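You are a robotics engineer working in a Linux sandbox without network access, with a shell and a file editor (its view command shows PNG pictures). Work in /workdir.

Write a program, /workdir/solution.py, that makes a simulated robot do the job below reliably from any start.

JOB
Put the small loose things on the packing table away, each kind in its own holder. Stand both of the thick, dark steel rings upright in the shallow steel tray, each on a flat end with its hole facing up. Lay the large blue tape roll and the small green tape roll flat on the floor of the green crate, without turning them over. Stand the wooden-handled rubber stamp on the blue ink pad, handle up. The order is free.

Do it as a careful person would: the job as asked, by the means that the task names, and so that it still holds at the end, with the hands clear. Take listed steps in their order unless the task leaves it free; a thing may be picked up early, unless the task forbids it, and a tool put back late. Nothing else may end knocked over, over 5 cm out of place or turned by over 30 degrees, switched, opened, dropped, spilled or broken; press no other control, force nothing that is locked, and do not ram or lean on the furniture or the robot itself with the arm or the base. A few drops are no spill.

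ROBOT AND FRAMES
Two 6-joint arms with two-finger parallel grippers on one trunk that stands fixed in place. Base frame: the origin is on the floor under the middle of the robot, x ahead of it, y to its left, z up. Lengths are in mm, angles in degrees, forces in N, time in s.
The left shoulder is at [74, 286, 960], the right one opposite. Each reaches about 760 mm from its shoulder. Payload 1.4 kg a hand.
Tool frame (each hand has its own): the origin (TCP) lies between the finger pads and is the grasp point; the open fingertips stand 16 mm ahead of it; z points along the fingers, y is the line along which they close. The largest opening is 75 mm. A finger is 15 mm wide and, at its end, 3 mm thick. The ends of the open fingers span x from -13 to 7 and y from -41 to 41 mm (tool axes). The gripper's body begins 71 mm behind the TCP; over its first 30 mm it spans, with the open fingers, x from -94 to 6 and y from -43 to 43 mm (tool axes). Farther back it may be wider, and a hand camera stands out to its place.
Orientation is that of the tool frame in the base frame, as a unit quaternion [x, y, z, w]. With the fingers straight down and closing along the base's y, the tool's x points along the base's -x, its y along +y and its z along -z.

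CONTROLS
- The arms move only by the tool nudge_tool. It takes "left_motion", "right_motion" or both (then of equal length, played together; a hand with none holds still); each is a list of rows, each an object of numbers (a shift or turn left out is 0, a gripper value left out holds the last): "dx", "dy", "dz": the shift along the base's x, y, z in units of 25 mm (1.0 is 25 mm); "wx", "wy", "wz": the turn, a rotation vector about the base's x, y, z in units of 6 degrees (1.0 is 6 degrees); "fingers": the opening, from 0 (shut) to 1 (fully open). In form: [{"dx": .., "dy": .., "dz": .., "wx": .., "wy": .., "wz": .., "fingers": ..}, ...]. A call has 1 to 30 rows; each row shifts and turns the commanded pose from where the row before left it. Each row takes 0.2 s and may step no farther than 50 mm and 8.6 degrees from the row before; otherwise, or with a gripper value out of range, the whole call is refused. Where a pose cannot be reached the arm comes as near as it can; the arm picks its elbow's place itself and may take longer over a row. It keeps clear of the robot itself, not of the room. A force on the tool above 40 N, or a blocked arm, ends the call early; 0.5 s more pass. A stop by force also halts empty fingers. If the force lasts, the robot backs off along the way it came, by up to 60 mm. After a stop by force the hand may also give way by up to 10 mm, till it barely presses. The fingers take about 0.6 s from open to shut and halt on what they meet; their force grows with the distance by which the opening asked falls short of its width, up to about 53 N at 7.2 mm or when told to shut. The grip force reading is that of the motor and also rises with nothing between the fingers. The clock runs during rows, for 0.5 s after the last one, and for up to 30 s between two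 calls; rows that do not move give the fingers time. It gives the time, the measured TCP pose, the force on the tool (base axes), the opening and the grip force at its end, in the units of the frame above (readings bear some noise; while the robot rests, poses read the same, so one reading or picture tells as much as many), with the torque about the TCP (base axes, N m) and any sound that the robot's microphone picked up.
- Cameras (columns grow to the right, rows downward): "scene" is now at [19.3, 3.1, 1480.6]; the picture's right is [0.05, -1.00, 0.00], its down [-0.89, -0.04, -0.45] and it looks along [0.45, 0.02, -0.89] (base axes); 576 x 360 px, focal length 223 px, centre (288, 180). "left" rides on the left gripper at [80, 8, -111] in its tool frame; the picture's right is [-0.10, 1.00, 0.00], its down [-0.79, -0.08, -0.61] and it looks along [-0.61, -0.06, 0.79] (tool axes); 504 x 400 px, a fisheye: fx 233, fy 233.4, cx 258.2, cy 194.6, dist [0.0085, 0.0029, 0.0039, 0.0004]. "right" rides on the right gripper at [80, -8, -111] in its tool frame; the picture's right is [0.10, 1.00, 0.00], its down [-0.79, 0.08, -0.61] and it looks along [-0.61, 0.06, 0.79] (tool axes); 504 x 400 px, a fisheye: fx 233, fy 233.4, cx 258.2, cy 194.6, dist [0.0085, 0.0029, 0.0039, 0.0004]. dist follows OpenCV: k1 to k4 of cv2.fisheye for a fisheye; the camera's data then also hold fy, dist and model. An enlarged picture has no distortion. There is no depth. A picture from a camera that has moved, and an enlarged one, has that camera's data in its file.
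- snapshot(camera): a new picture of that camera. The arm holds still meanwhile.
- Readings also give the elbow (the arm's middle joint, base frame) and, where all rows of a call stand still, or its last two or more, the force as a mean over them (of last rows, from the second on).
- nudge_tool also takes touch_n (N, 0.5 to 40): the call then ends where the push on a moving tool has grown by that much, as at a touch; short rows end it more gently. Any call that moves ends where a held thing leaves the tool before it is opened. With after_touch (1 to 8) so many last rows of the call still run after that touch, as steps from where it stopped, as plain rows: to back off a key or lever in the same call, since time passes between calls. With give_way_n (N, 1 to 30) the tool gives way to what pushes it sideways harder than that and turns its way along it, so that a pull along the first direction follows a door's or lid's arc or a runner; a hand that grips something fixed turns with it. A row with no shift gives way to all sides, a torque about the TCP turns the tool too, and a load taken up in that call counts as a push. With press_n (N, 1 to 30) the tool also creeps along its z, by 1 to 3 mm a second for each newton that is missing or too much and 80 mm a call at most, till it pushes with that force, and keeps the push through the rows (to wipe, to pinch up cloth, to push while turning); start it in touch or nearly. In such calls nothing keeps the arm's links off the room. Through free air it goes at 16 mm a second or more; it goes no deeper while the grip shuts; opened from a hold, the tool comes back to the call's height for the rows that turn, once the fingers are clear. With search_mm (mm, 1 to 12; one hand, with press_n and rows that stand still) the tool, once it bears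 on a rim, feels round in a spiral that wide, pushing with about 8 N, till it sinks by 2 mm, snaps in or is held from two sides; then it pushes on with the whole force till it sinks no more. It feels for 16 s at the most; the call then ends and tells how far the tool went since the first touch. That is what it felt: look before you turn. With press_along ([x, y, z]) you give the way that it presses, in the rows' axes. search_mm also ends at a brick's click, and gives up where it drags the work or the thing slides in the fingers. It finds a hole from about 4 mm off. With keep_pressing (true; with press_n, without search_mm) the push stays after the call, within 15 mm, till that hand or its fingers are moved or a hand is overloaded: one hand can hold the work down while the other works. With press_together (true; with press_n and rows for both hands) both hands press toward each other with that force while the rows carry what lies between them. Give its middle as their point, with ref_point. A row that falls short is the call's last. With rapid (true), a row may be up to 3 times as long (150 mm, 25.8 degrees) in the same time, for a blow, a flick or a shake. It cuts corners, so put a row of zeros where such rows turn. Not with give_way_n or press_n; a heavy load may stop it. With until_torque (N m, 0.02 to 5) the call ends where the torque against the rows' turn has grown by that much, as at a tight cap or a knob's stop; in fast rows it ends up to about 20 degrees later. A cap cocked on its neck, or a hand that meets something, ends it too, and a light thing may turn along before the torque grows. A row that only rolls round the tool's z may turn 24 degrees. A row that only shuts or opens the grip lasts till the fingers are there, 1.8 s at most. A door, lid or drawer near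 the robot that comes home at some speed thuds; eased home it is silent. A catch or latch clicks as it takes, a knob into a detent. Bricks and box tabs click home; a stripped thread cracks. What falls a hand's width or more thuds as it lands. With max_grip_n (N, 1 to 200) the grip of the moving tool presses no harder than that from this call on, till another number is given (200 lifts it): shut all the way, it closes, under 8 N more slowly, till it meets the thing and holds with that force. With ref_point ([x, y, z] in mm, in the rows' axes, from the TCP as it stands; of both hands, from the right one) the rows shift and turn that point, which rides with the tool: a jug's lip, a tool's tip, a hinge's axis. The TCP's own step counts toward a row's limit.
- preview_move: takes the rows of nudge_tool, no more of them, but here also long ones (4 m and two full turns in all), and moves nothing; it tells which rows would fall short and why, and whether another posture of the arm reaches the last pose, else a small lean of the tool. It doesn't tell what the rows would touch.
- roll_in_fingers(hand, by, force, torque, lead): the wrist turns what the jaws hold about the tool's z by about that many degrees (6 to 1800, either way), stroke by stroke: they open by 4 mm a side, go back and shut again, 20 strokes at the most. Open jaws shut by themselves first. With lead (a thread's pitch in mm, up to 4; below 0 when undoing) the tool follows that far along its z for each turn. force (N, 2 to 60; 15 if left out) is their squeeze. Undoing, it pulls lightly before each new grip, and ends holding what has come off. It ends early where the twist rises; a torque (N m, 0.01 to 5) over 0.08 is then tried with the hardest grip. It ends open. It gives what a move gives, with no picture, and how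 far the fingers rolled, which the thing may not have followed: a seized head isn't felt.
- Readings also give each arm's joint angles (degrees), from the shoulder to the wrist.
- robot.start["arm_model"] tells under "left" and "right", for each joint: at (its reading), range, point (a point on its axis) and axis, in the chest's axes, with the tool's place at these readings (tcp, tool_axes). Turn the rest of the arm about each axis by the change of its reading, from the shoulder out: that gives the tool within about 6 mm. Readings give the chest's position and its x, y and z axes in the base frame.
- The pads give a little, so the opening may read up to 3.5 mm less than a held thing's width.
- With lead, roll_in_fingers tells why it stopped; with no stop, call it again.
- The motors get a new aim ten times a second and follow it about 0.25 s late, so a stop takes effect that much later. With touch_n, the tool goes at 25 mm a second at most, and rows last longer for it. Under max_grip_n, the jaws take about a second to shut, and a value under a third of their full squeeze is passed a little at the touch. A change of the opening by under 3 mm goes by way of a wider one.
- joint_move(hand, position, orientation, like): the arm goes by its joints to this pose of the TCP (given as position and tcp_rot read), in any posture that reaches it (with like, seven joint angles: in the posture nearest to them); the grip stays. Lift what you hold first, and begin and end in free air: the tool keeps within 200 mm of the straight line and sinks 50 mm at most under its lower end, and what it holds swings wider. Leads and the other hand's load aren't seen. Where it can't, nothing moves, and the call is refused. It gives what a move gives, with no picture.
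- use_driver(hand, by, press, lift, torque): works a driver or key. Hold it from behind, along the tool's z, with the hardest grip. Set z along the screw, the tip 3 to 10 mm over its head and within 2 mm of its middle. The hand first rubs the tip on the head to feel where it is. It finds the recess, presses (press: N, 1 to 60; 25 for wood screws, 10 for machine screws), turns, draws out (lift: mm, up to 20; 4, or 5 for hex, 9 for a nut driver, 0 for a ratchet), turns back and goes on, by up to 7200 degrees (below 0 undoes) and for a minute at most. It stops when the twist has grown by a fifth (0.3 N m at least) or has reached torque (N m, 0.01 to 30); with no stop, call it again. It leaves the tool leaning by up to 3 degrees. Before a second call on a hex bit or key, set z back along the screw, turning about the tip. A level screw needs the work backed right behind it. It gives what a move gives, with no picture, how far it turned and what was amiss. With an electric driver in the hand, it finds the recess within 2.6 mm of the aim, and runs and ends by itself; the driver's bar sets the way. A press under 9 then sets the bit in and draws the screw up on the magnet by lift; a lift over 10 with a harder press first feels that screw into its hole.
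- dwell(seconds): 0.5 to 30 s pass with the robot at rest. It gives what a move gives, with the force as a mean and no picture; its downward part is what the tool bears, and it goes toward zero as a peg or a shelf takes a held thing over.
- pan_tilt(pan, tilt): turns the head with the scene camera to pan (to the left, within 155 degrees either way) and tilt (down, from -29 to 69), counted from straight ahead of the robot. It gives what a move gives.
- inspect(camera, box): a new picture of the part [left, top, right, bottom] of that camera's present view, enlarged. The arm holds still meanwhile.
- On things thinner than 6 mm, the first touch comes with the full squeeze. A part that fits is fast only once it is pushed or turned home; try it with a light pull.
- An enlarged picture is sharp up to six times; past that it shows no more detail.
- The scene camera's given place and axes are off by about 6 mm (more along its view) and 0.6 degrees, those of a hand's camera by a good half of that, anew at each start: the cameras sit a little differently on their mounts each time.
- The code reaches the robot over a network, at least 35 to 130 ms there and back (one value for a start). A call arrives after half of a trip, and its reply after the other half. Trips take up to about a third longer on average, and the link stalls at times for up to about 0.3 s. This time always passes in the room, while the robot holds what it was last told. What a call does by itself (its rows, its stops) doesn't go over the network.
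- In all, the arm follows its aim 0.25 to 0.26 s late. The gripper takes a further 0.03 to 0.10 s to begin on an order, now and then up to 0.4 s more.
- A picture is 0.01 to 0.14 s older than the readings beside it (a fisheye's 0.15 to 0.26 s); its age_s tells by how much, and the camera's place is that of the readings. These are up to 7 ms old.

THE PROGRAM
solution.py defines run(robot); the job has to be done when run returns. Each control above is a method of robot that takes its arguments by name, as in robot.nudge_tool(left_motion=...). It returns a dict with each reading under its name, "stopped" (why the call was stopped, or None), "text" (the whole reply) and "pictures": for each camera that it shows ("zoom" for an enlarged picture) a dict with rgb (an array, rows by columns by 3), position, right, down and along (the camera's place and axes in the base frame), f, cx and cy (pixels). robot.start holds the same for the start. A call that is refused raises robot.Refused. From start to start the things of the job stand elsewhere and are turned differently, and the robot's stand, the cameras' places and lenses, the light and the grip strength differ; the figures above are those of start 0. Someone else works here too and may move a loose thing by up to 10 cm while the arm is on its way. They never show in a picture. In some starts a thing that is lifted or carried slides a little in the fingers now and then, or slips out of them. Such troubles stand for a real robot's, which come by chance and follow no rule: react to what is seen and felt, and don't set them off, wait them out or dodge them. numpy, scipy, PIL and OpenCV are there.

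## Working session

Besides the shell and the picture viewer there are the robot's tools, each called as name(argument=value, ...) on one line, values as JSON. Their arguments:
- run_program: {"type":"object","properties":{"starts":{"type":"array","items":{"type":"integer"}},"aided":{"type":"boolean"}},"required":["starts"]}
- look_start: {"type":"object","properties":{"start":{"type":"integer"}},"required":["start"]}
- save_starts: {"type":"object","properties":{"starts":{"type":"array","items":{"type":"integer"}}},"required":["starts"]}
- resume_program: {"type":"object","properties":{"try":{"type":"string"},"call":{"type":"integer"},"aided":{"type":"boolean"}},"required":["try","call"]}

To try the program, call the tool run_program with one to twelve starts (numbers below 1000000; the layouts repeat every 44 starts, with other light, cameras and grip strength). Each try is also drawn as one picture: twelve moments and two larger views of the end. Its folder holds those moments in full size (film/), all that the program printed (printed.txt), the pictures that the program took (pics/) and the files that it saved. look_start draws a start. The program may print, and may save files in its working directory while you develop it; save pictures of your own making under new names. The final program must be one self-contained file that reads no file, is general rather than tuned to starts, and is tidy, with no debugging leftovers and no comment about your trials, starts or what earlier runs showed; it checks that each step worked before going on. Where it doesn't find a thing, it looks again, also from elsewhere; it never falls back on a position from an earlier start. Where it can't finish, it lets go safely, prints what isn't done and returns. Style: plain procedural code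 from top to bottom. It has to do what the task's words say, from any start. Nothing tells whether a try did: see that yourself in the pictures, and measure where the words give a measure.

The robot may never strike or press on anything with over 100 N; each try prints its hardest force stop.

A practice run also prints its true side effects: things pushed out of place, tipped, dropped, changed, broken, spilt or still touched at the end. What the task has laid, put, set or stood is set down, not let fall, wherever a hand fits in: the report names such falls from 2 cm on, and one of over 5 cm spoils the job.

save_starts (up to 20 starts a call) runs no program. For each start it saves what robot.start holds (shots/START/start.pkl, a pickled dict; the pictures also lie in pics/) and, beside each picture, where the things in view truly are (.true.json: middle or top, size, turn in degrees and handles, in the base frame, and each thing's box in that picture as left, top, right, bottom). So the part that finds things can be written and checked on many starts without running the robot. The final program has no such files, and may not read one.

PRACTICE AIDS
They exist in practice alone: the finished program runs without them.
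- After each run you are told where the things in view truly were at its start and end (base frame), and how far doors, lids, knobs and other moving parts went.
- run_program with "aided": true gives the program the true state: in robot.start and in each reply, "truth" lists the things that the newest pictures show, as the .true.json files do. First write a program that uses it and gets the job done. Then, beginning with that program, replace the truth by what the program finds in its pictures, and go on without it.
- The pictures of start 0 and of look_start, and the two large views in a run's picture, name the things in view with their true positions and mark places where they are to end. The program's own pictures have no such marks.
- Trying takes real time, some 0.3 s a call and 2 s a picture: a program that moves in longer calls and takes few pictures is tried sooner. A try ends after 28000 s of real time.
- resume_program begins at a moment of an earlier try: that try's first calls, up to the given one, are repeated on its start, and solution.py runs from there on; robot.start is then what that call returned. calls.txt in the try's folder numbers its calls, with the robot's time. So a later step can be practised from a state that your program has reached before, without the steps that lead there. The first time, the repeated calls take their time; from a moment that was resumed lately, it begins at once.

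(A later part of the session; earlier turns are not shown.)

```bash
cd /workdir && sed 's/np.float64//g' runs/036_start129/trace.txt | awk '$1>192 && $1<251' | cut -c1-260; python3 - <<'E'
import pickle,numpy as np
np.set_printoptions(precision=1,suppress=True,linewidth=200)
for m in pickle.load(open('runs/036_start129/moves.pkl','rb')):
    if 193<m['t']<250: print(m['t'],m['goal'],m['aim'],m['got'],m['sag'])
E
grep "^[0-9]* 2[0-4][0-9]\." runs/036_start129/calls.txt | tr '\n' ';'
```

```text
193.1 survey 15 cr[675.8 421.8]1.0/1.0 pa[290.5 642. ]0.8/1.0 tr[782.  129.9]1.0/0.9 bl[303.1 192.2]1.0/1.0 gr[348.7 434.6]1.0/1.0 st[307.2 609.5]1.0/0.8 bu[419.9 150.1]1.0/1.0 bu[446.6  38.3]1.0/0.9
193.1 station in place tray inf
193.1 station [-154.5  -92.3] 34.16
193.1 SLIDE tray [782.  129.9] 22.67 [627.5  37.6] 29.95 [-72.   64.5  25.4]
193.1 GRASP tray left [690.7 161.7 775.4] (array([ 15.5,  79.3,  35.6,  23.9, 106.9,  15.5]), (9.098820258155286), (21.627180401603475))
211.7 CREEP [ 15.6  72.7  30.9  34.4 106.8  15.2] [ 0.3 -4.9] [-0.  -0.2]
211.7 look 16 left [683.6 160.7 849.9] corr [ 8.5  1.4 -0.2 -0.1  0.7  0.2] cr0.4/0.6 tr1.0/0.8
217.6 CREEP [ 15.5  80.7  25.8  32.1 107.1  15.4] [  2.4 -13.3] [ 0.6 -0. ]
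217.6 look 17 left [684.4 163.1 800.4] corr [ 3.1  3.1 -4.3 -0.4  0.   0.1] cr0.5/0.7 tr0.9/0.8
223.9 unsettled [-4.4  1.  -1.8 -0.2 -0.6 -0.4]
227.1 down [30.7  4.7 10.6 -0.  -0.8 -0. ] [10.  -2.8 -3.7]
230.3 CREEP [ 15.5  87.7  21.9  23.2 107.3  15.6] [-18.8  38.2] [ -1.  -10.9]
230.3 look 18 left [705.9 158.2 770.5] corr [-1.   0.1  0.7  0.1 -0.  -0.3] cr0.4/0.3 tr0.6/0.5
230.3 error [ 4.9  2.3 -4.8]
236.3 SETBACK the left arm fell short of its goal
249.9 relocate pad [290.5 642.  750. ] 0.83 0.24 (array([267.4, 636.8, 750. ]), (0.9))
249.9 relocate crate [679.6 420.8 750. ] 1.0 0.01 None
249.9 survey 19 pa[267.4 636.8]0.8/0.9 tr[793. 126.]1.0/0.7 bl[303.1 192.2]1.0/1.0 gr[348.7 434.6]1.0/1.0 bu[419.9 150.1]1.0/0.9 bu[446.6  38.3]1.0/0.9 cr[398.7 725.6]0.9/0.7 st[283.2 602.8]1.0/0.9
249.9 station in place tray inf
249.9 station [0. 0.] inf
249.9 SETBACK no place for the steel ring is in reach
208.4 [ 15.5  71.8  32.2  33.3 107.   15.4] [ 15.5  72.4  31.2  34.  106.8  15.3] [ 15.6  72.7  30.6  34.4 106.8  15.2] [-0.  -0.1  0.6 -0.3  0.1  0.2]
214.3 [ 15.5  79.4  25.6  31.6 107.2  15.5] [ 15.5  79.6  25.4  31.8 107.1  15.4] [ 15.5  80.7  25.5  32.3 107.1  15.4] [-0.   0.4 -0.2  0.2  0.   0.2]
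219.5 [ 15.4  78.5  30.5  23.  107.2  15.5] [ 15.4  76.9  31.1  22.1 107.6  15.6] [ 15.5  76.3  31.7  21.8 107.5  15.7] [-0.   1.  -0.2  0.6 -0.   0.2]
221.1 [ 15.4  78.5  30.5  23.  107.2  15.5] [ 15.4  79.1  29.7  23.5 106.8  15. ] [ 15.5  79.2  28.8  23.7 107.1  15.2] [-0.  -0.1  0.4 -0.   0.1  0.2]
222.5 [ 15.4  78.5  30.5  23.  107.2  15.5] [ 15.4  77.6  31.3  22.4 107.5  15.7] [ 15.5  78.2  31.6  22.6 107.5  15.7] [ 0.   0.3 -0.5  0.3  0.   0.1]
223.9 [ 15.4  78.5  30.5  23.  107.2  15.5] [ 15.3  78.9  30.   23.4 106.7  15. ] [ 15.5  79.4  29.3  23.8 106.9  15.3] [0.  0.1 0.1 0.1 0.2 0.2]
227.1 [ 15.4  86.6  22.5  24.4 107.2  15.6] [ 15.4  86.5  22.7  24.4 107.   15.6] [ 15.5  89.1  22.   26.2 107.3  15.6] [ 0.   0.6 -0.5  0.4 -0.   0.1]
232.1 [ 15.9  88.9  15.1  34.4 108.   16.4] [ 16.1  88.8  15.3  34.3 108.4  16.6] [ 15.7  87.4  18.3  30.7 108.2  16.3] [ 0.   0.6 -0.5  0.4 -0.   0.1]
233.5 [ 15.9  88.9  15.1  34.4 108.   16.4] [ 16.2  89.6  14.3  36.  107.6  16.4] [ 15.8  87.7  17.6  32.7 107.8  16.3] [-0.1 -0.1  1.1 -1.2  0.1  0. ]
234.9 [ 15.9  88.9  15.1  34.4 108.   16.4] [ 16.2  90.1  14.3  36.  108.4  16.5] [ 15.9  87.5  17.7  30.9 108.2  16.6] [-0.1 -0.7  2.3 -1.2 -0.   0. ]
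236.3 [ 15.9  88.9  15.1  34.4 108.   16.4] [ 16.1  90.6  14.3  36.  107.6  16. ] [ 15.8  85.9  14.7  28.7 108.4  16.4] [-0.1 -1.2  2.5 -1.2  0.1  0.1]
240.9 [ 15.9  75.3  25.5  21.8 109.2  16.7] [ 16.1  77.1  22.6  23.4 109.1  16.6] [ 16.   76.7  22.7  22.7 109.3  16.7] [-0.1 -1.2  2.5 -1.2  0.1  0.1]
248.8 [-62.4  14.2  83.7  77.5  89.5   4.7] [-62.4  14.2  82.9  78.7  89.1   4.3] [-62.1  14.1  85.   78.   89.5   4.9] [-0.1 -0.5  1.1 -0.7  0.1  0.1]
117 200.1 s nudge_tool;118 206.7 s nudge_tool;119 208.4 s nudge_tool;120 208.5 s snapshot;121 209.9 s dwell;122 209.9 s snapshot;123 211.7 s dwell;124 211.8 s snapshot;125 214.3 s nudge_tool;126 214.4 s snapshot;127 215.8 s dwell;128 215.8 s snapshot;129 217.6 s dwell;130 217.6 s snapshot;131 219.5 s nudge_tool;132 221.1 s nudge_tool;133 222.5 s nudge_tool;134 223.9 s nudge_tool;135 227.1 s nudge_tool;136 227.1 s snapshot;137 228.5 s dwell;138 228.6 s snapshot;139 230.3 s dwell;140 230.4 s snapshot;141 232.1 s nudge_tool;142 233.5 s nudge_tool;143 234.9 s nudge_tool;144 236.3 s nudge_tool;145 237.2 s joint_move;146 240.9 s nudge_tool;147 247.5 s nudge_tool;148 248.8 s nudge_tool;149 249.9 s pan_tilt;
```

```bash
cd /workdir && python3 - <<'E'
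import re,glob,numpy as np
np.set_printoptions(precision=1,suppress=True,linewidth=200)
R=[]
for f in glob.glob('runs/036*/trace.txt'):
    for l in open(f):
        if 'CREEP' in l:
            v=[float(x) for x in re.findall(r'-?\d+\.?\d*',l)];R.append(v)
R=np.array(R);a=np.hypot(R[:,7],R[:,8]);b=np.hypot(R[:,9],R[:,10])
print(len(R),np.percentile(a,[50,90,95,99]),np.percentile(b,[50,90,95,99]))
print(R[(abs(R[:,8])>2.5)|(abs(R[:,10])>2.5)])
E
sed 's/np.float64//g' runs/036_start41/trace.txt | grep -n "SETBACK\|TEXT\|GRASP\|unsettled\|SLIDE" | cut -c1-230 | head -40
```

```text
388 [ 0.3  1.8  5.6 49.2] [ 0.2  1.   2.4 24.5]
[[ 144.5   28.8   62.8   43.6   43.9   87.5   -1.6    0.4   27.2   -0.     0.2]
 [1012.4   15.4   83.1   21.4   34.5  107.3   15.3  -12.1  -47.2   -1.    -2.9]
 [1528.5   -5.5    8.   110.8   64.    79.3  -67.8    0.3    5.6    0.1    1.3]
 [1685.    -4.6    0.1  129.7   52.3   79.7  -66.2   -0.8   -2.7   -1.3   -3.1]
 [1825.9  -10.5   55.9   26.2   66.9   88.9    0.1   -6.2  -46.9   -1.2  -13.3]
 [1835.3  -57.6   12.    93.3   79.3   88.9    5.2  -13.    75.7   -0.4    1.3]
 [ 303.2    5.7   57.    57.1   56.9   91.7    4.2    0.    -0.1   -0.1  -74.5]
 [ 442.6   11.6   52.2   66.2   52.4   92.4   10.2   -0.   -42.4    0.3  -27.9]
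 [ 450.6   11.6   57.3   66.5   47.2   92.6   10.1   -0.9   10.9   -1.2    9.7]
 [ 545.1   15.3   45.3   79.2   46.6   93.1   14.4   -2.    16.1   -0.    -0.7]
 [ 551.6   15.3   49.4   82.3   39.6   93.1   14.4   -0.9    4.3   -0.3    2. ]
 [ 562.9   18.6   42.    75.5   54.8   93.9   16.6    0.2    0.4   -1.4    8. ]
 [ 576.5   18.5   43.8   81.3   46.2   93.5   17.1    3.   -52.1    0.8   -8.1]
 [ 587.2   18.5   48.5   83.9   39.2   93.4   17.1    0.6   -6.5   -0.     0.2]
 [ 633.    26.1   42.8   73.8   56.4   95.3   24.4   -1.9   11.6    0.1    0.4]
 [ 908.3   46.9   53.3   60.9   54.2   91.3    3.5    0.     0.8    0.2    8.1]
 [1081.8   -4.7   51.4   61.6   78.1   83.7   31.9   -0.    -0.    -3.6    5.3]
 [ 136.5   28.6   62.8   45.3   43.8   87.5   -1.7    0.4    4.8    0.1    0.4]
 [ 283.5  -21.6   52.3   41.6   53.    93.9    5.3   -0.1   -5.1    0.1    1. ]
 [ 511.3   32.4   55.3   72.1   44.    89.     1.7    3.5    0.2    9.    11.8]
 [ 574.8   15.5   82.4   23.5   33.5  106.5   14.7   12.8  -39.3    9.8  -21.9]
 [ 135.7   28.8   61.    46.    42.7   87.4   -1.3    0.9   48.9    0.     0.1]
 [ 211.7   15.6   72.7   30.9   34.4  106.8   15.2    0.3   -4.9   -0.    -0.2]
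 [ 217.6   15.5   80.7   25.8   32.1  107.1   15.4    2.4  -13.3    0.6   -0. ]
 [ 230.3   15.5   87.7   21.9   23.2  107.3   15.6  -18.8   38.2   -1.   -10.9]
 [ 310.5   16.5   77.1   39.    24.   112.3   21.     0.1   -1.3   -4.1   -2.9]
 [ 609.9   32.3   54.6   71.8   44.7   89.1    1.5  -52.   -28.2  -49.5  -45.4]
 [ 627.    -0.7   45.4   83.    43.5   92.7   14.2   -0.5  -10.4    0.1    0.2]
 [ 676.5   39.9   23.   137.3   36.7  127.5  105.     7.6    1.7   34.6    5.3]
 [ 743.1  -23.1   31.8  115.4   29.3   88.2   -2.7    0.6    3.1   -0.     0.7]]
7:67.0 GRASP stamp left [256.1 463.7 808.8] (array([-39.8,   6.4, 139.7,  19.1,  92.4,   9. ]), (281.36891966108124), (15.306313760572465))
32:124.7 GRASP bush left [578.7  21.7 769.4] (array([28.8, 68.7, 52.7, 29.8, 87.6, -1.5]), (30.98582852866207), (38.74118194253164))
54:192.8 SLIDE tray [786.4 133.5] 23.15 [606.  117.5] inf [-61.5  63.   26. ]
55:192.8 SETBACK no way to slide the steel tray
59:203.2 SETBACK no place for the steel ring is in reach
63:209.8 SETBACK no place for the steel ring is in reach
67:216.3 SETBACK no place for the steel ring is in reach
71:222.7 SETBACK no place for the steel ring is in reach
76:229.4 GRASP green left [346.3 437.2 770.5] (array([-22.5,  28.7, 121.5,  21. ,  88. ,  -3.2]), (210.9116497781003), (33.45030514185078))
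98:287.6 SLIDE crate [679.9 427. ] 119.97 [532.1 397.4] 5.92 [141.   32.1 120.8]
99:287.6 GRASP crate left [581.6 533.1 870.8] (array([-21.6,  52.1,  62.6,  32.1,  94.3,   5.7]), (46.10567173138355), (48.594520693340094))
104:310.1 unsettled [-0.6 -0.4 -1.5  0.3 -0.1 -0. ]
116:335.7 SLIDE crate [535.  397.4] 120.52 [506.  404.9] 2.04 [ 86.7  94.  122.6]
117:335.7 GRASP crate left [410.  424.3 872.6] (array([-15.8,  30.8,  89.9,  63.1,  78.9, -75.8]), (109.66990765321799), (24.851163291861646))
133:374.4 SLIDE crate [508.3 402. ] 120.52 [479.  408.6] 1.94 [ 86.7  94.  122.6]
134:374.4 GRASP crate left [383.3 428.9 872.6] (array([-17.3,  25.6,  98. ,  60.6,  78.7, -77.6]), (133.20372057436117), (27.427812566600693))
151:413.7 GRASP green left [265.7 452.8 771.5] (array([-50.3,  20.9, 142.1,  20.7,  73.7,  99.3]), (291.5335576842988), (12.850991788308022))
154:434.4 TEXT 10 ["left hand out of reach, approached as far as the arm can: row 4 (row 4: the arm would meet the robot's body; short by 6.0 mm and 0.0 degrees)"] [-50.1   8.4 137.5  37.5  73.8  99.6] [-50.3  15.4 140.8  27.7  73
157:439.9 TEXT 8 ["left hand out of reach, approached as far as the arm can: row 1 (row 1: the arm would meet the robot's body; short by 5.0 mm and 0.0 degrees)"] [-50.2   8.5 137.5  36.9  73.9  99.6] [-50.4  17.  142.1  25.   73.
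159:441.0 TEXT 7 ["left hand out of reach, approached as far as the arm can: row 1 (row 1: the arm would meet the robot's body; short by 12.0 mm and 0.0 degrees)"] [-50.2   8.5 137.5  36.9  73.9  99.5] [-50.5  17.  142.1  25.   73
161:441.9 TEXT 7 ["left hand out of reach, approached as far as the arm can: row 1 (row 1: the arm would meet the robot's body; short by 11.0 mm and 0.0 degrees)"] [-50.2   8.5 137.5  36.9  73.9  99.5] [-50.6  17.  142.1  25.   73
163:442.9 TEXT 7 ["left hand out of reach, approached as far as the arm can: row 1 (row 1: the arm would meet the robot's body; short by 12.0 mm and 0.0 degrees)"] [-50.2   8.5 137.5  36.9  73.9  99.5] [-50.6  17.  142.1  25.   73
165:442.9 unsettled [-9.9  4.3 34.1 -0.7  0.  -0.3]
166:442.9 SETBACK the left hand does not get to its place
172:450.5 GRASP green left [266.5 453.5 771.5] (array([-50.3,  21.1, 141.8,  20.8,  73.7,  99.5]), (290.28805777086075), (13.212816050991421))
175:464.5 TEXT 10 ["left hand out of reach, approached as far as the arm can: row 4 (row 4: the arm would meet the robot's body; short by 10.0 mm and 0.0 degrees)"] [-50.3   8.4 137.7  37.7  73.6  99.7] [-50.1  15.9 140.   27.9  7
178:470.1 TEXT 8 ["left hand out of reach, approached as far as the arm can: row 2 (row 2: the arm would meet the robot's body; short by 10.0 mm and 0.0 degrees)"] [-50.4   9.5 137.1  36.8  73.6  99.6] [-49.9  16.8 141.8  24.9  73
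179:471.8 TEXT 7 ["left hand out of reach, approached as far as the arm can: row 1 (row 1: the arm would meet the robot's body; short by 4.0 mm and 0.0 degrees)"] [-50.5  11.1 138.6  32.9  73.7  99.6] [-49.8  16.8 142.2  24.9  73.
181:472.8 TEXT 6 ["left hand out of reach, approached as far as the arm can: row 1 (row 1: the arm would meet the robot's body; short by 12.0 mm and 1.0 degrees)"] [-50.4  11.1 138.6  32.9  73.7  99.6] [-49.6  16.8 142.2  24.9  73
183:473.8 TEXT 6 ["left hand out of reach, approached as far as the arm can: row 1 (row 1: the arm would meet the robot's body; short by 12.0 mm and 1.0 degrees)"] [-50.4  11.1 138.6  32.9  73.7  99.6] [-49.4  16.8 142.2  24.9  73
185:473.8 unsettled [-5.7  6.8 21.1 -1.  -0.2  0.1]
186:473.8 SETBACK the left hand does not get to its place
192:482.0 GRASP green left [267.2 452.9 771.1] (array([-47. ,  19.9, 140.8,  23.2,  78.8, 102.6]), (286.33793979500456), (14.164367754083571))
195:495.1 TEXT 10 ["left hand out of reach, approached as far as the arm can: row 5 (row 5: the arm would meet the robot's body; short by 8.0 mm and 0.0 degrees)"] [-47.    9.4 137.6  36.8  78.6 102.3] [-46.7  14.7 139.9  29.3  78
198:500.7 TEXT 7 ["left hand out of reach, approached as far as the arm can: row 2 (row 2: the arm would meet the robot's body; short by 9.0 mm and 0.0 degrees)"] [-47.   10.3 138.1  34.6  78.6 102.4] [-46.8  16.2 140.8  27.2  79.
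199:502.4 TEXT 6 ["left hand out of reach, approached as far as the arm can: row 1 (row 1: the arm would meet the robot's body; short by 5.0 mm and 0.0 degrees)"] [-46.9  11.7 139.3  31.6  78.7 102.4] [-46.7  16.2 141.   27.2  78.
201:503.3 TEXT 6 ["left hand out of reach, approached as far as the arm can: row 1 (row 1: the arm would meet the robot's body; short by 9.0 mm and 1.0 degrees)"] [-46.9  11.7 139.3  31.6  78.7 102.4] [-46.8  16.2 141.   27.2  79.
203:504.3 TEXT 6 ["left hand out of reach, approached as far as the arm can: row 1 (row 1: the arm would meet the robot's body; short by 8.0 mm and 1.0 degrees)"] [-46.9  11.7 139.3  31.6  78.7 102.4] [-46.8  16.2 141.   27.2  79.
205:504.3 unsettled [-3.2  2.6 11.5 -1.3 -0.4 -0.5]
206:505.3 TEXT 11 ["left hand out of reach, approached as far as the arm can: row 1 (row 1: the arm would meet the robot's body; short by 5.0 mm and 1.0 degrees)"] [-46.9  11.7 139.3  31.6  78.7 102.4] [-46.8  21.9 142.4  20.1  78
```

```bash
cd /workdir && ls && wc -l src/*.py && cat src/a_head.py
```

```text
base.py
build.py
chk.py
dv.py
ed.py
inject.py
kin.py
lay.py
pics
plan0.py
plan1.py
plan2.py
plot.py
rect.py
runs
sheet.py
shots
show.py
solution.py
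src
src_v1
src_v2
src_v3
src_v4
start0
stats.py
t1.py
t10.py
t11.py
t12.py
t13.py
t2.py
t3.py
t4.py
t5.py
t6.py
t7.py
t8.py
t9.py
tab.py
tmp
view_grip.py
vis0.py
  161 src/a_head.py
  412 src/b_vision.py
  388 src/c_arm.py
  304 src/d_plan.py
  443 src/e_job.py
 1708 total
"""Put the steel rings, the tape rolls and the rubber stamp away.

The head camera maps the table. Each hand picture is then matched to that map, which
corrects both the map and a running estimate of the arm's own errors. Grips and
set-downs are chosen by trying many hand poses against the reach and the obstacles.
Lengths are in mm, angles in degrees, and poses are 4 x 4 matrices.
"""
import cv2
import numpy as np
from scipy.spatial.transform import Rotation
import pickle, time  #DBG
np.set_printoptions(precision=1, suppress=True, linewidth=200)  #DBG

TABLE = 750.0

# Half length, half width, corner radius and height of each kind of thing.
SHAPES = {
    'bush': (24, 24, 24, 30),
    'blue': (56, 56, 56, 25),
    'green': (31, 31, 31, 19),
    'stamp': (31, 16, 3, 78),
    'pad': (55, 72, 2, 16),
    'tray': (100, 65, 7, 25),
    'crate': (150, 103, 16, 130),
}
NAMES = {'bush': 'steel ring', 'blue': 'blue tape roll', 'green': 'green tape roll',
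         'stamp': 'rubber stamp', 'pad': 'ink pad', 'tray': 'steel tray', 'crate': 'crate'}
COUNTS = {'crate': 1, 'pad': 1, 'tray': 1, 'blue': 1, 'green': 1, 'stamp': 1, 'bush': 2}
TAPES = ('blue', 'green')
RINGS = ('bush',) + TAPES
HOLDERS = {'stamp': 'pad', 'bush': 'tray', 'blue': 'crate', 'green': 'crate'}
WALLS = {'tray': 4, 'crate': 18}
KNOB_HEIGHT, KNOB_RADIUS = 61.5, 15.5
# Middle (along y), half length, half width and height of each holder's floor.
FLOORS = {'pad': (-36, 50, 31, 14), 'tray': (0, 95, 60, 3), 'crate': (0, 132, 84, 9)}


class Setback(Exception):
    """A step did not work out, and the job has to be planned again."""


# ---------------------------------------------------------------- geometry

def unit(vectors):
    return vectors / (np.linalg.norm(vectors, axis=-1, keepdims=True) + 1e-12)


def shift(x=0.0, y=0.0, z=0.0):
    place = np.stack(np.broadcast_arrays(x, y, z), -1)
    pose = np.tile(np.eye(4), place.shape[:-1] + (1, 1))
    pose[..., :3, 3] = place
    return pose


def spin(vectors):
    vectors = np.asarray(vectors, float)
    pose = np.tile(np.eye(4), vectors.shape[:-1] + (1, 1))
    turns = Rotation.from_rotvec(np.radians(vectors.reshape(-1, 3))).as_matrix()
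    pose[..., :3, :3] = turns.reshape(vectors.shape + (3,))
    return pose


def turn(axis, angles):
    return spin(np.multiply.outer(angles, np.eye(3)['xyz'.index(axis)]))


def twist(change):
    """The pose for a shift and a rotation vector."""
    return shift(*change[:3]) @ spin(change[3:])


def untwist(pose):
    return np.r_[pose[:3, 3], np.degrees(Rotation.from_matrix(pose[:3, :3]).as_rotvec())]


def between(first, second):
    """The second pose as seen from the first."""
    return np.linalg.inv(first) @ second


def apply(pose, points):
    return points @ pose[..., :3, :3].swapaxes(-1, -2) + pose[..., None, :3, 3]


def localise(pose, points):
    return (points - pose[:3, 3]) @ pose[:3, :3]


def distance(first, second):
    return np.linalg.norm(first[..., :3, 3] - second[..., :3, 3], axis=-1)


def bearing(vector):
    return np.degrees(np.arctan2(vector[1], vector[0]))


def heading(pose):
    return bearing(pose[:, 0])


def lean(pose):
    return np.degrees(np.arccos(np.clip(pose[2, 2], -1, 1)))


def grid(*axes):
    return np.stack(np.meshgrid(*axes, indexing='ij'), -1).reshape(-1, len(axes))


def circle(radius, z, count=48):
    angles = (np.arange(count) + 0.5) * 2 * np.pi / count
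    return np.c_[radius * np.cos(angles), radius * np.sin(angles), np.full(count, z)]


def slab(half_length, half_width, radius, *heights):
    """Points round a rectangle with rounded corners, at each of the heights."""
    corners = np.vstack([circle(radius, z, 16) for z in heights])
    return corners + np.sign(corners) * [half_length - radius, half_width - radius, 0]


def footprint_gap(kind, points):
    """Level distance of points, given in a thing's frame, from its outline."""
    half_length, half_width, radius, _ = SHAPES[kind]
    x = abs(points[..., 0]) - half_length + radius
    y = abs(points[..., 1]) - half_width + radius
    return np.hypot(np.maximum(x, 0), np.maximum(y, 0)) + np.minimum(np.maximum(x, y), 0) - radius


def surface_gap(thing, points):
    """Distance of points from a thing; tray and crate count as walls only."""
    points = localise(thing['pose'], points)
    side = footprint_gap(thing['kind'], points)
    if thing['kind'] in WALLS:
        side = np.maximum(side, -side - WALLS[thing['kind']])
    above = points[..., 2] - SHAPES[thing['kind']][3]
    return (np.hypot(np.maximum(side, 0), np.maximum(above, 0))
            + np.minimum(np.maximum(side, above), 0))


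def floor_gap(holder, points):
    """How far points lie inside the edge of a holder's floor."""
    middle, half_length, half_width, _ = FLOORS[holder['kind']]
    points = localise(holder['pose'], points)
    return np.minimum(half_length - abs(points[..., 0]), half_width - abs(points[..., 1] - middle))


def rest_pose(kind, pose, things):
    """The pose made level, on the table or on the floor of the holder beneath it."""
    height = TABLE
    for holder in things:
        if kind in HOLDERS and holder['kind'] in FLOORS and floor_gap(holder, pose[:3, 3]) > 0:
            height = TABLE + FLOORS[holder['kind']][3]
    return shift(pose[0, 3], pose[1, 3], height) @ turn('z', heading(pose))


def lay_on_map(thing, things):
    """Bring a thing to its rest pose, unless it has fallen and leans or lies on something."""
    rest = rest_pose(thing['kind'], thing['pose'], things)
    if not thing['fallen'] or (lean(thing['pose']) < 7 and distance(thing['pose'], rest) < 8):
        thing.update(pose=rest, fallen=False)
```

```bash
cd /workdir && cat src/c_arm.py
```

```text
# ---------------------------------------------------------------- the arms

LOWER = np.array([-148, -88, 14, -88, 2, -118])
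UPPER = np.array([173, 118, 155, 88, 178, 118])
FRICTION = np.array([0.2, 0.55, 0.35, 0.4, 0.35, 0.3])
UPPER_ARM, FOREARM, ELBOW_KINK = 264, np.hypot(245, 60), np.arctan2(60, 245)
FINGERS_DOWN = np.diag([-1.0, 1, -1, 1])
WIDE_OPEN = 75
MOTOR_BALLS = np.array([[-40, 0, 0, 30], [-72, 0, 0, 33]], float)


def new_arm(name, side):
    """An arm's errors are six joint offsets, a shift of its base and its camera's seat."""
    mount = shift(80.4, 7.9 * side, -110.5)
    mount[:3, :3] = Rotation.from_matrix(np.transpose(
        [[-0.0975 * side, 0.995, 0], [-0.787, -0.077 * side, -0.612],
         [-0.609, -0.06 * side, 0.791]])).as_matrix()
    return {'name': name, 'side': side, 'base': np.array([60, 300 * side, 960]), 'mount': mount,
            'errors': np.zeros(15), 'doubt': spread(*[2.5] * 6, 8, 8, 6, 3, 3, 3, 0.3, 0.3, 0.3),
            'sag': np.zeros(6), 'held': None, 'hold': None, 'shut': False, 'parked': False}


def forward(arm, joints):
    side, q = arm['side'], np.moveaxis(joints, -1, 0)
    return (shift(*arm['base']) @ turn('z', -side * q[0]) @ shift(20) @ turn('y', q[1])
            @ shift(z=UPPER_ARM) @ turn('y', q[2] - 90) @ shift(245, 0, 60) @ turn('y', q[3] - 90)
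            @ shift(z=-74) @ turn('x', side * (q[4] - 90)) @ turn('z', side * q[5])
            @ shift(-44, 0, -166.3) @ FINGERS_DOWN)


def hand_pose(arm, joints=None, errors=None):
    """Where the hand truly is, at the present joint readings or at others."""
    joints = arm['joints'] if joints is None else joints
    errors = arm['errors'] if errors is None else errors
    return shift(*errors[6:9]) @ forward(arm, joints + errors[:6])


def camera_seat(arm, errors):
    return arm['mount'] @ twist(errors[9:])


def solve(arm, poses):
    """Joint readings that put the hand at the poses, with the spare reach and joint range."""
    side, axes = arm['side'], poses[..., :3, :3]
    wrist = poses[..., :3, 3] - axes @ [44, 0, 166.3] - arm['base'] - arm['errors'][6:9]
    swing = np.arctan2(wrist[..., 1], wrist[..., 0])
    cos, sin = np.cos(swing)[..., None], np.sin(swing)[..., None]
    x, y, z = np.moveaxis(axes * [-1, 1, -1], -2, 0)
    x, y = cos * x + sin * y, cos * y - sin * x
    pitch = np.arctan2(x[..., 2], z[..., 2])
    out = np.hypot(wrist[..., 0], wrist[..., 1]) + 74 * np.sin(pitch) - 20
    up = wrist[..., 2] + 74 * np.cos(pitch)
    length = np.hypot(out, up)
    bend = np.arccos(np.clip((length ** 2 - UPPER_ARM ** 2 - FOREARM ** 2)
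                             / (2 * UPPER_ARM * FOREARM), -1, 1))
    shoulder = np.arctan2(out, up) - np.arctan2(FOREARM * np.sin(bend),
                                                UPPER_ARM + FOREARM * np.cos(bend))
    elbow = bend + ELBOW_KINK
    joints = np.degrees(np.stack(
        [-side * swing, shoulder, elbow, pitch - shoulder - elbow + np.pi,
         np.pi / 2 - side * np.arcsin(np.clip(y[..., 2], -1, 1)),
         side * np.arctan2(y[..., 0], y[..., 1])], -1)) - arm['errors'][:6]
    return joints, UPPER_ARM + FOREARM - length, np.minimum(joints - LOWER, UPPER - joints).min(-1)


def take_readings(cell, reply):
    for arm in cell['arms']:
        arm['joints'] = np.delete(np.array(reply[arm['name'] + '_joint angles'], float), 2)
        arm['opening'] = reply[arm['name'] + '_opening']
        if arm['held'] is not None:
            arm['held']['pose'] = hand_pose(arm) @ arm['hold']
        arm['force'] = np.array(reply[arm['name'] + '_contact_force'])  #DBG
    cell['t'] = reply['t']  #DBG


def renew_aim(cell, arm):
    """Command the arm to stay where it is, so that the aim kept here is the robot's own."""
    arm['aim'] = np.clip(arm['joints'] - arm['sag'], LOWER + [1, 1, 8, 1, 1, 1], UPPER - 1)
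    pose = forward(arm, arm['aim'])
    try:
        take_readings(cell, cell['robot'].joint_move(
            hand=arm['name'], position=pose[:3, 3].tolist(),
            orientation=Rotation.from_matrix(pose[:3, :3]).as_quat().tolist(),
            like=np.insert(arm['aim'], 2, 0).tolist()))
    except cell['robot'].Refused:
        log(cell, 'REFUSED renew')  #DBG
        arm['aim'] = arm['joints']


def send(cell, arm, rows):
    """Play the rows; a stop, or the loss of what is held, is a setback."""
    for first in range(0, len(rows), 30):
        reply = cell['robot'].nudge_tool(**{arm['name'] + '_motion': rows[first:first + 30]})
        take_readings(cell, reply)
        odd = [l for l in reply['text'].splitlines() if not l.startswith(('t:', 'left_', 'right_', 'chest', 'head', 'left joints', 'right joints', 'stops so'))]  #DBG
        if odd: log(cell, 'TEXT', len(rows[first:first + 30]), odd, arm['joints'], arm['aim'])  #DBG
        if reply['stopped']:
            arm['aim'] = arm['joints']
            log(cell, 'STOP', reply['stopped'], arm['opening'], hand_pose(arm)[:3, 3])  #DBG
            raise Setback(reply['stopped'])
        if 'out of reach' in reply['text']:
            renew_aim(cell, arm)
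            return


def follow(cell, arm, path, pace, free=True):
    """Move through the joint readings, aiming a little past each to overcome friction."""
    rows, previous, way = [], arm['joints'], np.zeros(6)
    arm['parked'] = False
    for joints in path:
        way = np.clip((joints - previous) / 0.15, -1, 1)
        aim = np.clip(joints + FRICTION * way - arm['sag'], LOWER + 0.3, UPPER - 0.3)
        fine = forward(arm, np.linspace(arm['aim'], aim, 9))
        steps = np.array([untwist(step) for step in between(fine[:-1], fine[1:])])
        count = int(8 * max(np.linalg.norm(steps[:, :3], axis=1).max() / pace,
                            np.linalg.norm(steps[:, 3:], axis=1).max() / (pace / 4.5))) + 1
        poses = forward(arm, np.linspace(arm['aim'], aim, count + 1))
        for before, after in zip(poses, poses[1:]):
            turned = untwist(after @ np.linalg.inv(before))[3:]
            row = np.r_[(after - before)[:3, 3] / 25, turned / 6]
            rows.append(dict(zip(('dx', 'dy', 'dz', 'wx', 'wy', 'wz'), row.tolist())))
        previous, arm['aim'] = joints, aim
    start = arm['joints']  #DBG
    send(cell, arm, rows + [{}] * 3)
    cell['moves'].append(dict(t=cell['t'], arm=arm['name'], start=start, goal=previous, way=way, aim=arm['aim'], sag=arm['sag'], got=arm['joints'], free=free, held=arm['held'] and arm['held']['kind'], force=arm['force']))  #DBG
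    if distance(forward(arm, arm['joints']), forward(arm, previous)) > 55:
        raise Setback('the %s arm fell short of its goal' % arm['name'])
    if free:
        arm['sag'] = np.clip(arm['sag'] + 0.5 * abs(way) * (arm['joints'] - previous), -1.2, 2.5)


def settle(cell, arm, pose, tolerance):
    """Make small moves till the hand is within the tolerance of the pose."""
    for _ in range(4):
        error = untwist(between(hand_pose(arm), pose))
        if np.linalg.norm(error[:3]) < tolerance and np.linalg.norm(error[3:]) < 1.5:
            return
        follow(cell, arm, [solve(arm, pose)[0]], 12)
    log(cell, 'unsettled', untwist(between(hand_pose(arm), pose)))  #DBG
    if distance(hand_pose(arm), pose) > 20:
        raise Setback('the %s hand does not get to its place' % arm['name'])


def set_fingers(cell, arm, opening):
    arm['shut'] = opening == 0
    send(cell, arm, [{'fingers': float(np.clip(opening / WIDE_OPEN, 0, 1))}, {}, {}])


def finger_points(opening, side):
    """Corners of one finger, level by level from the tip."""
    levels = ((14, -8, 3), (0, -18, 5), (-12, -26, 8), (-24, -34, 13), (-40, -50, 20),
              (-56, -94, 26), (-70, -94, 26))
    return np.array([[x, side * (opening / 2 + thickness), z] for z, back, thickness in levels
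                     for x in np.linspace(back, 7, 2 + (z < -30) + 2 * (z < -50))])


def hand_balls(arm, opening):
    """The hand with its camera and wrist, as rows of x, y, z and radius in the tool frame."""
    balls = [[*point, 0] for side in (1, -1) for point in finger_points(opening, side)]
    balls += [[*point, 0] for point in grid([-94, -69, -44, -19, 6], [-43, 43], [-72, -92])]
    balls += [[-44, 0, z, 32] for z in range(-105, -240, -22)] + [[-85, 0, -105, 16]]
    balls += [[x, 0, -128, 7] for x in range(-10, 80, 12)] + [[90, 9 * arm['side'], -124, 17]]
    return np.array(balls, float)


def motor_pose(arm, poses, joints):
    """The frame of the wrist motor, which sticks out from the arm whatever the hand's roll."""
    return poses @ shift(-44, 0, -166.3) @ turn('z', arm['side'] * joints[..., 5])


def load_balls(arm):
    """The held thing, in the same form."""
    if arm['held'] is None:
        return np.zeros((0, 4))
    half_length, half_width, radius, height = SHAPES[arm['held']['kind']]
    points = apply(arm['hold'], slab(half_length, half_width, radius, 0, min(height, 25)))
    return np.c_[points, np.zeros(len(points))]


# ---------------------------------------------------------------- looking

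def picture_pose(picture):
    pose = shift(*picture['position'])
    pose[:3, :3] = Rotation.from_matrix(
        np.transpose([picture['right'], picture['down'], picture['along']])).as_matrix()
    return pose


def mask_hand(view, arm):
    """Blind the view where the hand itself or the rim of the lens shows."""
    blind, seat = view['blind'], camera_seat(arm, arm['errors'])
    half = arm['opening'] / 2
    parts = [grid([9, -94], [-half - 27, half + 27], [-58, -200])]
    for side in (1, -1):
        outer = finger_points(arm['opening'], side)
        parts.append(np.vstack([outer, outer * [1, 0, 1] + [0, side * half, 2]]))
    for part in parts:
        pairs = np.linspace(part[:, None], part[None], 5).reshape(-1, 3)
        spots = pixels(view, localise(seat, pairs)).astype(np.int32)
        cv2.fillConvexPoly(blind, cv2.convexHull(spots), 1)
    rows, columns = np.indices(blind.shape)
    from_centre = np.hypot(columns - view['centre'][0], rows - view['centre'][1])
    blind[from_centre > 1.08 * view['focal'][0]] = 1
    blind[int(0.85 * len(blind)):] = 1
    view['blind'] = cv2.dilate(blind, np.ones((9, 9), np.uint8))


def correct_errors(arm, camera_of, run_fit):
    """One Kalman step: carry the arm's doubt to its camera, fit, and carry the result back."""
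    camera = camera_of(arm['errors'])
    slopes = np.transpose([untwist(between(camera, camera_of(arm['errors'] + 0.1 * change))) / 0.1
                           for change in np.eye(15)])
    expected = slopes @ arm['doubt'] @ slopes.T + spread(0.4, 0.4, 0.4, 0.1, 0.1, 0.1)
    change, remaining, things = run_fit(expected)
    gain = arm['doubt'] @ slopes.T @ np.linalg.inv(expected)
    return (arm['errors'] + gain @ change,
            arm['doubt'] - gain @ (expected - remaining) @ gain.T, things)


def find_camera_seat(cell, arm):
    """Raise the open fingers against the wall, and see from them how the camera sits."""
    follow(cell, arm, [np.array([0, -5, 85, 30, 90, 0])], 35)
    set_fingers(cell, arm, WIDE_OPEN)
    picture = cell['robot'].snapshot(camera=arm['name'])['pictures'][arm['name']]
    view = make_view(picture, arm['mount'])
    fingers = [{'kind': 'fingers', 'pose': np.eye(4)}]
    start = rough_aim(view, fingers, [], 5)
    errors, doubt, fitted = correct_errors(
        arm, lambda errors: camera_seat(arm, errors),
        lambda expected: fit(view, expected, fingers, [FIXED], start=start))
    log(cell, 'seat', arm['name'], errors[9:], fitted[0]['match'])  #DBG
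    if fitted[0]['match'] > 0.6:
        arm['errors'], arm['doubt'] = errors, doubt


def others_than(cell, *things):
    return [other for other in cell['things'] if all(other is not thing for thing in things)]


def of_kind(cell, *kinds):
    return [thing for kind in kinds for thing in cell['things'] if thing['kind'] == kind]


def not_found(cell):
    return [kind for kind, count in COUNTS.items() for _ in range(count - len(of_kind(cell, kind)))]


def contents(cell, holder):
    return [thing for thing in of_kind(cell, *HOLDERS) if holder['kind'] in FLOORS
            and footprint_gap(holder['kind'], localise(holder['pose'], thing['pose'][:3, 3])) < 0
            and all(thing is not arm['held'] for arm in cell['arms'])]


def same_way_round(pose, other):
    """The pose of a crate or tray, turned by half a turn if that is nearer to the other."""
    return pose @ turn('z', 180 * round((heading(other) - heading(pose)) / 180))


def move_with_contents(cell, holder, pose):
    move = same_way_round(pose, holder['pose']) @ np.linalg.inv(holder['pose'])
    for thing in contents(cell, holder):
        thing['pose'] = move @ thing['pose']
    holder['pose'] = pose


def is_missing(thing):
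    """Whether a thing that should show well in the last picture did not."""
    return thing['share'] > 0.35 and thing['match'] < 0.25


def relocate(cell, view, thing, span):
    others = others_than(cell, thing)
    found = detect(view, thing['kind'], np.r_[thing['pose'][:2, 3], TABLE], (span, span), others)
    log(cell, 'relocate', thing['kind'], thing['pose'][:3, 3], round(thing['share'], 2), round(thing['match'], 2), found and (found['pose'][:3, 3], round(found['match'], 2)))  #DBG
    if found is not None:
        move_with_contents(cell, thing, found['pose'])
        thing.update(found)
    return found is not None


def look(cell, arm, wanted=()):
    """Match a hand picture to the map, searching for any wanted thing that has moved."""
    seq = []  #DBG
    for wait in (0.8, 1.2):  #DBG
        seq.append(cell['robot'].snapshot(camera=arm['name'])['pictures'][arm['name']]); take_readings(cell, cell['robot'].dwell(seconds=wait))  #DBG
    picture = cell['robot'].snapshot(camera=arm['name'])['pictures'][arm['name']]
    g = lambda p: cv2.cvtColor(p['rgb'], cv2.COLOR_RGB2GRAY)[20:170, 90:410]  #DBG
    pts = cv2.goodFeaturesToTrack(g(picture), 60, 0.05, 6)  #DBG
    if pts is not None: log(cell, 'CREEP', arm['joints'], *[np.median((cv2.calcOpticalFlowPyrLK(g(picture), g(p), pts, None, winSize=(31, 31), maxLevel=3)[0] - pts)[:, 0], 0) for p in seq])  #DBG
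    moved = min(1, np.linalg.norm(arm['joints'] - arm.get('last_look', arm['joints'])) / 30) + 0.1
    arm['doubt'] = arm['doubt'] + moved * spread(*[0.3] * 6, 1.5, 1.5, 1.5, *[0] * 6)
    arm['last_look'] = arm['joints']

    def camera_of(errors):
        return hand_pose(arm, errors=errors) @ camera_seat(arm, errors)

    def run_fit(expected):
        return fit_to_map(view, expected, things, held)

    before = hand_pose(arm)  #DBG
    record(cell, arm, picture)  #DBG
    view = make_view(picture, camera_of(arm['errors']))
    mask_hand(view, arm)
    things, held = others_than(cell, arm['held']), [arm['held']] if arm['held'] else []
    errors, doubt, fitted = correct_errors(arm, camera_of, run_fit)
    for thing, result in zip(things, fitted):
        thing.update(share=result['share'], match=result['match'])
    fitted_view = dict(view, pose=camera_of(errors))
    if any([relocate(cell, fitted_view, thing, 120) for thing in wanted if is_missing(thing)]):
        errors, doubt, fitted = correct_errors(arm, camera_of, run_fit)
    if sum(result['share'] * (result['match'] > GOOD_MATCH) for result in fitted) > 0.3:
        arm['errors'], arm['doubt'] = errors, doubt
        for thing, result in zip(things, fitted):
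            if result['match'] > GOOD_MATCH:
                thing.update(result)
                lay_on_map(thing, things)
    view['pose'] = camera_of(arm['errors'])
    if arm['held'] is not None:
        arm['held']['pose'] = hand_pose(arm) @ arm['hold']
    log(cell, 'look', len(cell['log']) - 1, arm['name'], hand_pose(arm)[:3, 3], 'corr', untwist(between(before, hand_pose(arm))), ' '.join(f"{t['kind'][:2]}{t['share']:.1f}/{t['match']:.1f}" for t in things if t['share'] > .1))  #DBG
    overlay(cell, view)  #DBG
    return view


def head_view(cell, pan, tilt):
    """Two enlarged head pictures, joined into one view of the whole table."""
    robot = cell['robot']
    take_readings(cell, robot.pan_tilt(pan=float(pan), tilt=tilt))
    lens = robot.start['pictures']['scene']
    focal, x, y = lens['f'], lens['cx'], lens['cy']
    left, right = (robot.inspect(camera='scene', box=[x + focal * edge, y - 0.42 * focal,
                                                      x + focal * (edge + 1.344), y + 0.42 * focal]
                                 )['pictures']['zoom'] for edge in (-0.87, -0.474))
    height, width, _ = left['rgb'].shape
    offset = np.array([[1, 0, left['cx'] - right['cx']], [0, 1, left['cy'] - right['cy']]])
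    size = (int(width + offset[0, 2]), height)
    rgb = cv2.warpAffine(right['rgb'], offset, size, flags=cv2.INTER_CUBIC)
    rgb[:, :width - 4] = left['rgb'][:, :width - 4]
    record(cell, None, dict(left, rgb=rgb))  #DBG
    return make_view(dict(left, rgb=rgb), picture_pose(left) @ cell['head_error'])


def find_the_rest(cell, view, middle, span):
    for kind in not_found(cell):
        found = detect(view, kind, middle, span, cell['things'])
        cell['things'] += [found] if found else []


def map_afresh(cell, view, area):
    """Find the things, and from their shapes the head camera's error; then do both again."""
    given, error = dict(view), np.zeros(6)
    for _ in range(2):
        cell['things'] = []
        find_the_rest(cell, view, *area)
        error, _, cell['things'] = fit(given, spread(5, 5, 9, 0.6, 0.6, 0.6), cell['things'],
                                       [ANYWHERE] * len(cell['things']), start=error)
        view['pose'] = given['pose'] @ twist(error)
    cell['head_error'] = cell['head_error'] @ twist(error)


def update_map(cell, view, area):
    """Search again for the things that have moved; those hidden from view stay on the map."""
    change, _, fitted = fit(view, spread(3, 3, 3, 0.3, 0.3, 0.3), cell['things'],
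                            map_doubts(cell['things']))
    view['pose'] = view['pose'] @ twist(change)
    for thing, result in zip(cell['things'], fitted):
        thing.update(share=result['share'], match=result['match'])
    for holder in of_kind(cell, *FLOORS):
        if holder['share'] > 0.35 and holder['match'] < 0.65:
            relocate(cell, view, holder, 120)
    cell['things'] = [thing for thing in cell['things'] if not is_missing(thing)]
    find_the_rest(cell, view, *area)


def survey(cell, pan, tilt):
    """Map the table from the head."""
    view = head_view(cell, pan, tilt)
    area = (turn('z', pan) @ shift(560, 0, TABLE))[:3, 3], (300, 520)
    if cell['things']:
        update_map(cell, view, area)
    else:
        map_afresh(cell, view, area)
    for thing in cell['things']:
        lay_on_map(thing, cell['things'])
    log(cell, 'survey', len(cell['log']) - 1, ' '.join(f"{t['kind'][:2]}{('F', t['pose'][2, 3].round(), lean(t['pose']).round()) if t['fallen'] else ''}{t['pose'][:2, 3]}{t['share']:.1f}/{t['match']:.1f}" for t in cell['things']))  #DBG
    overlay(cell, view)  #DBG
```

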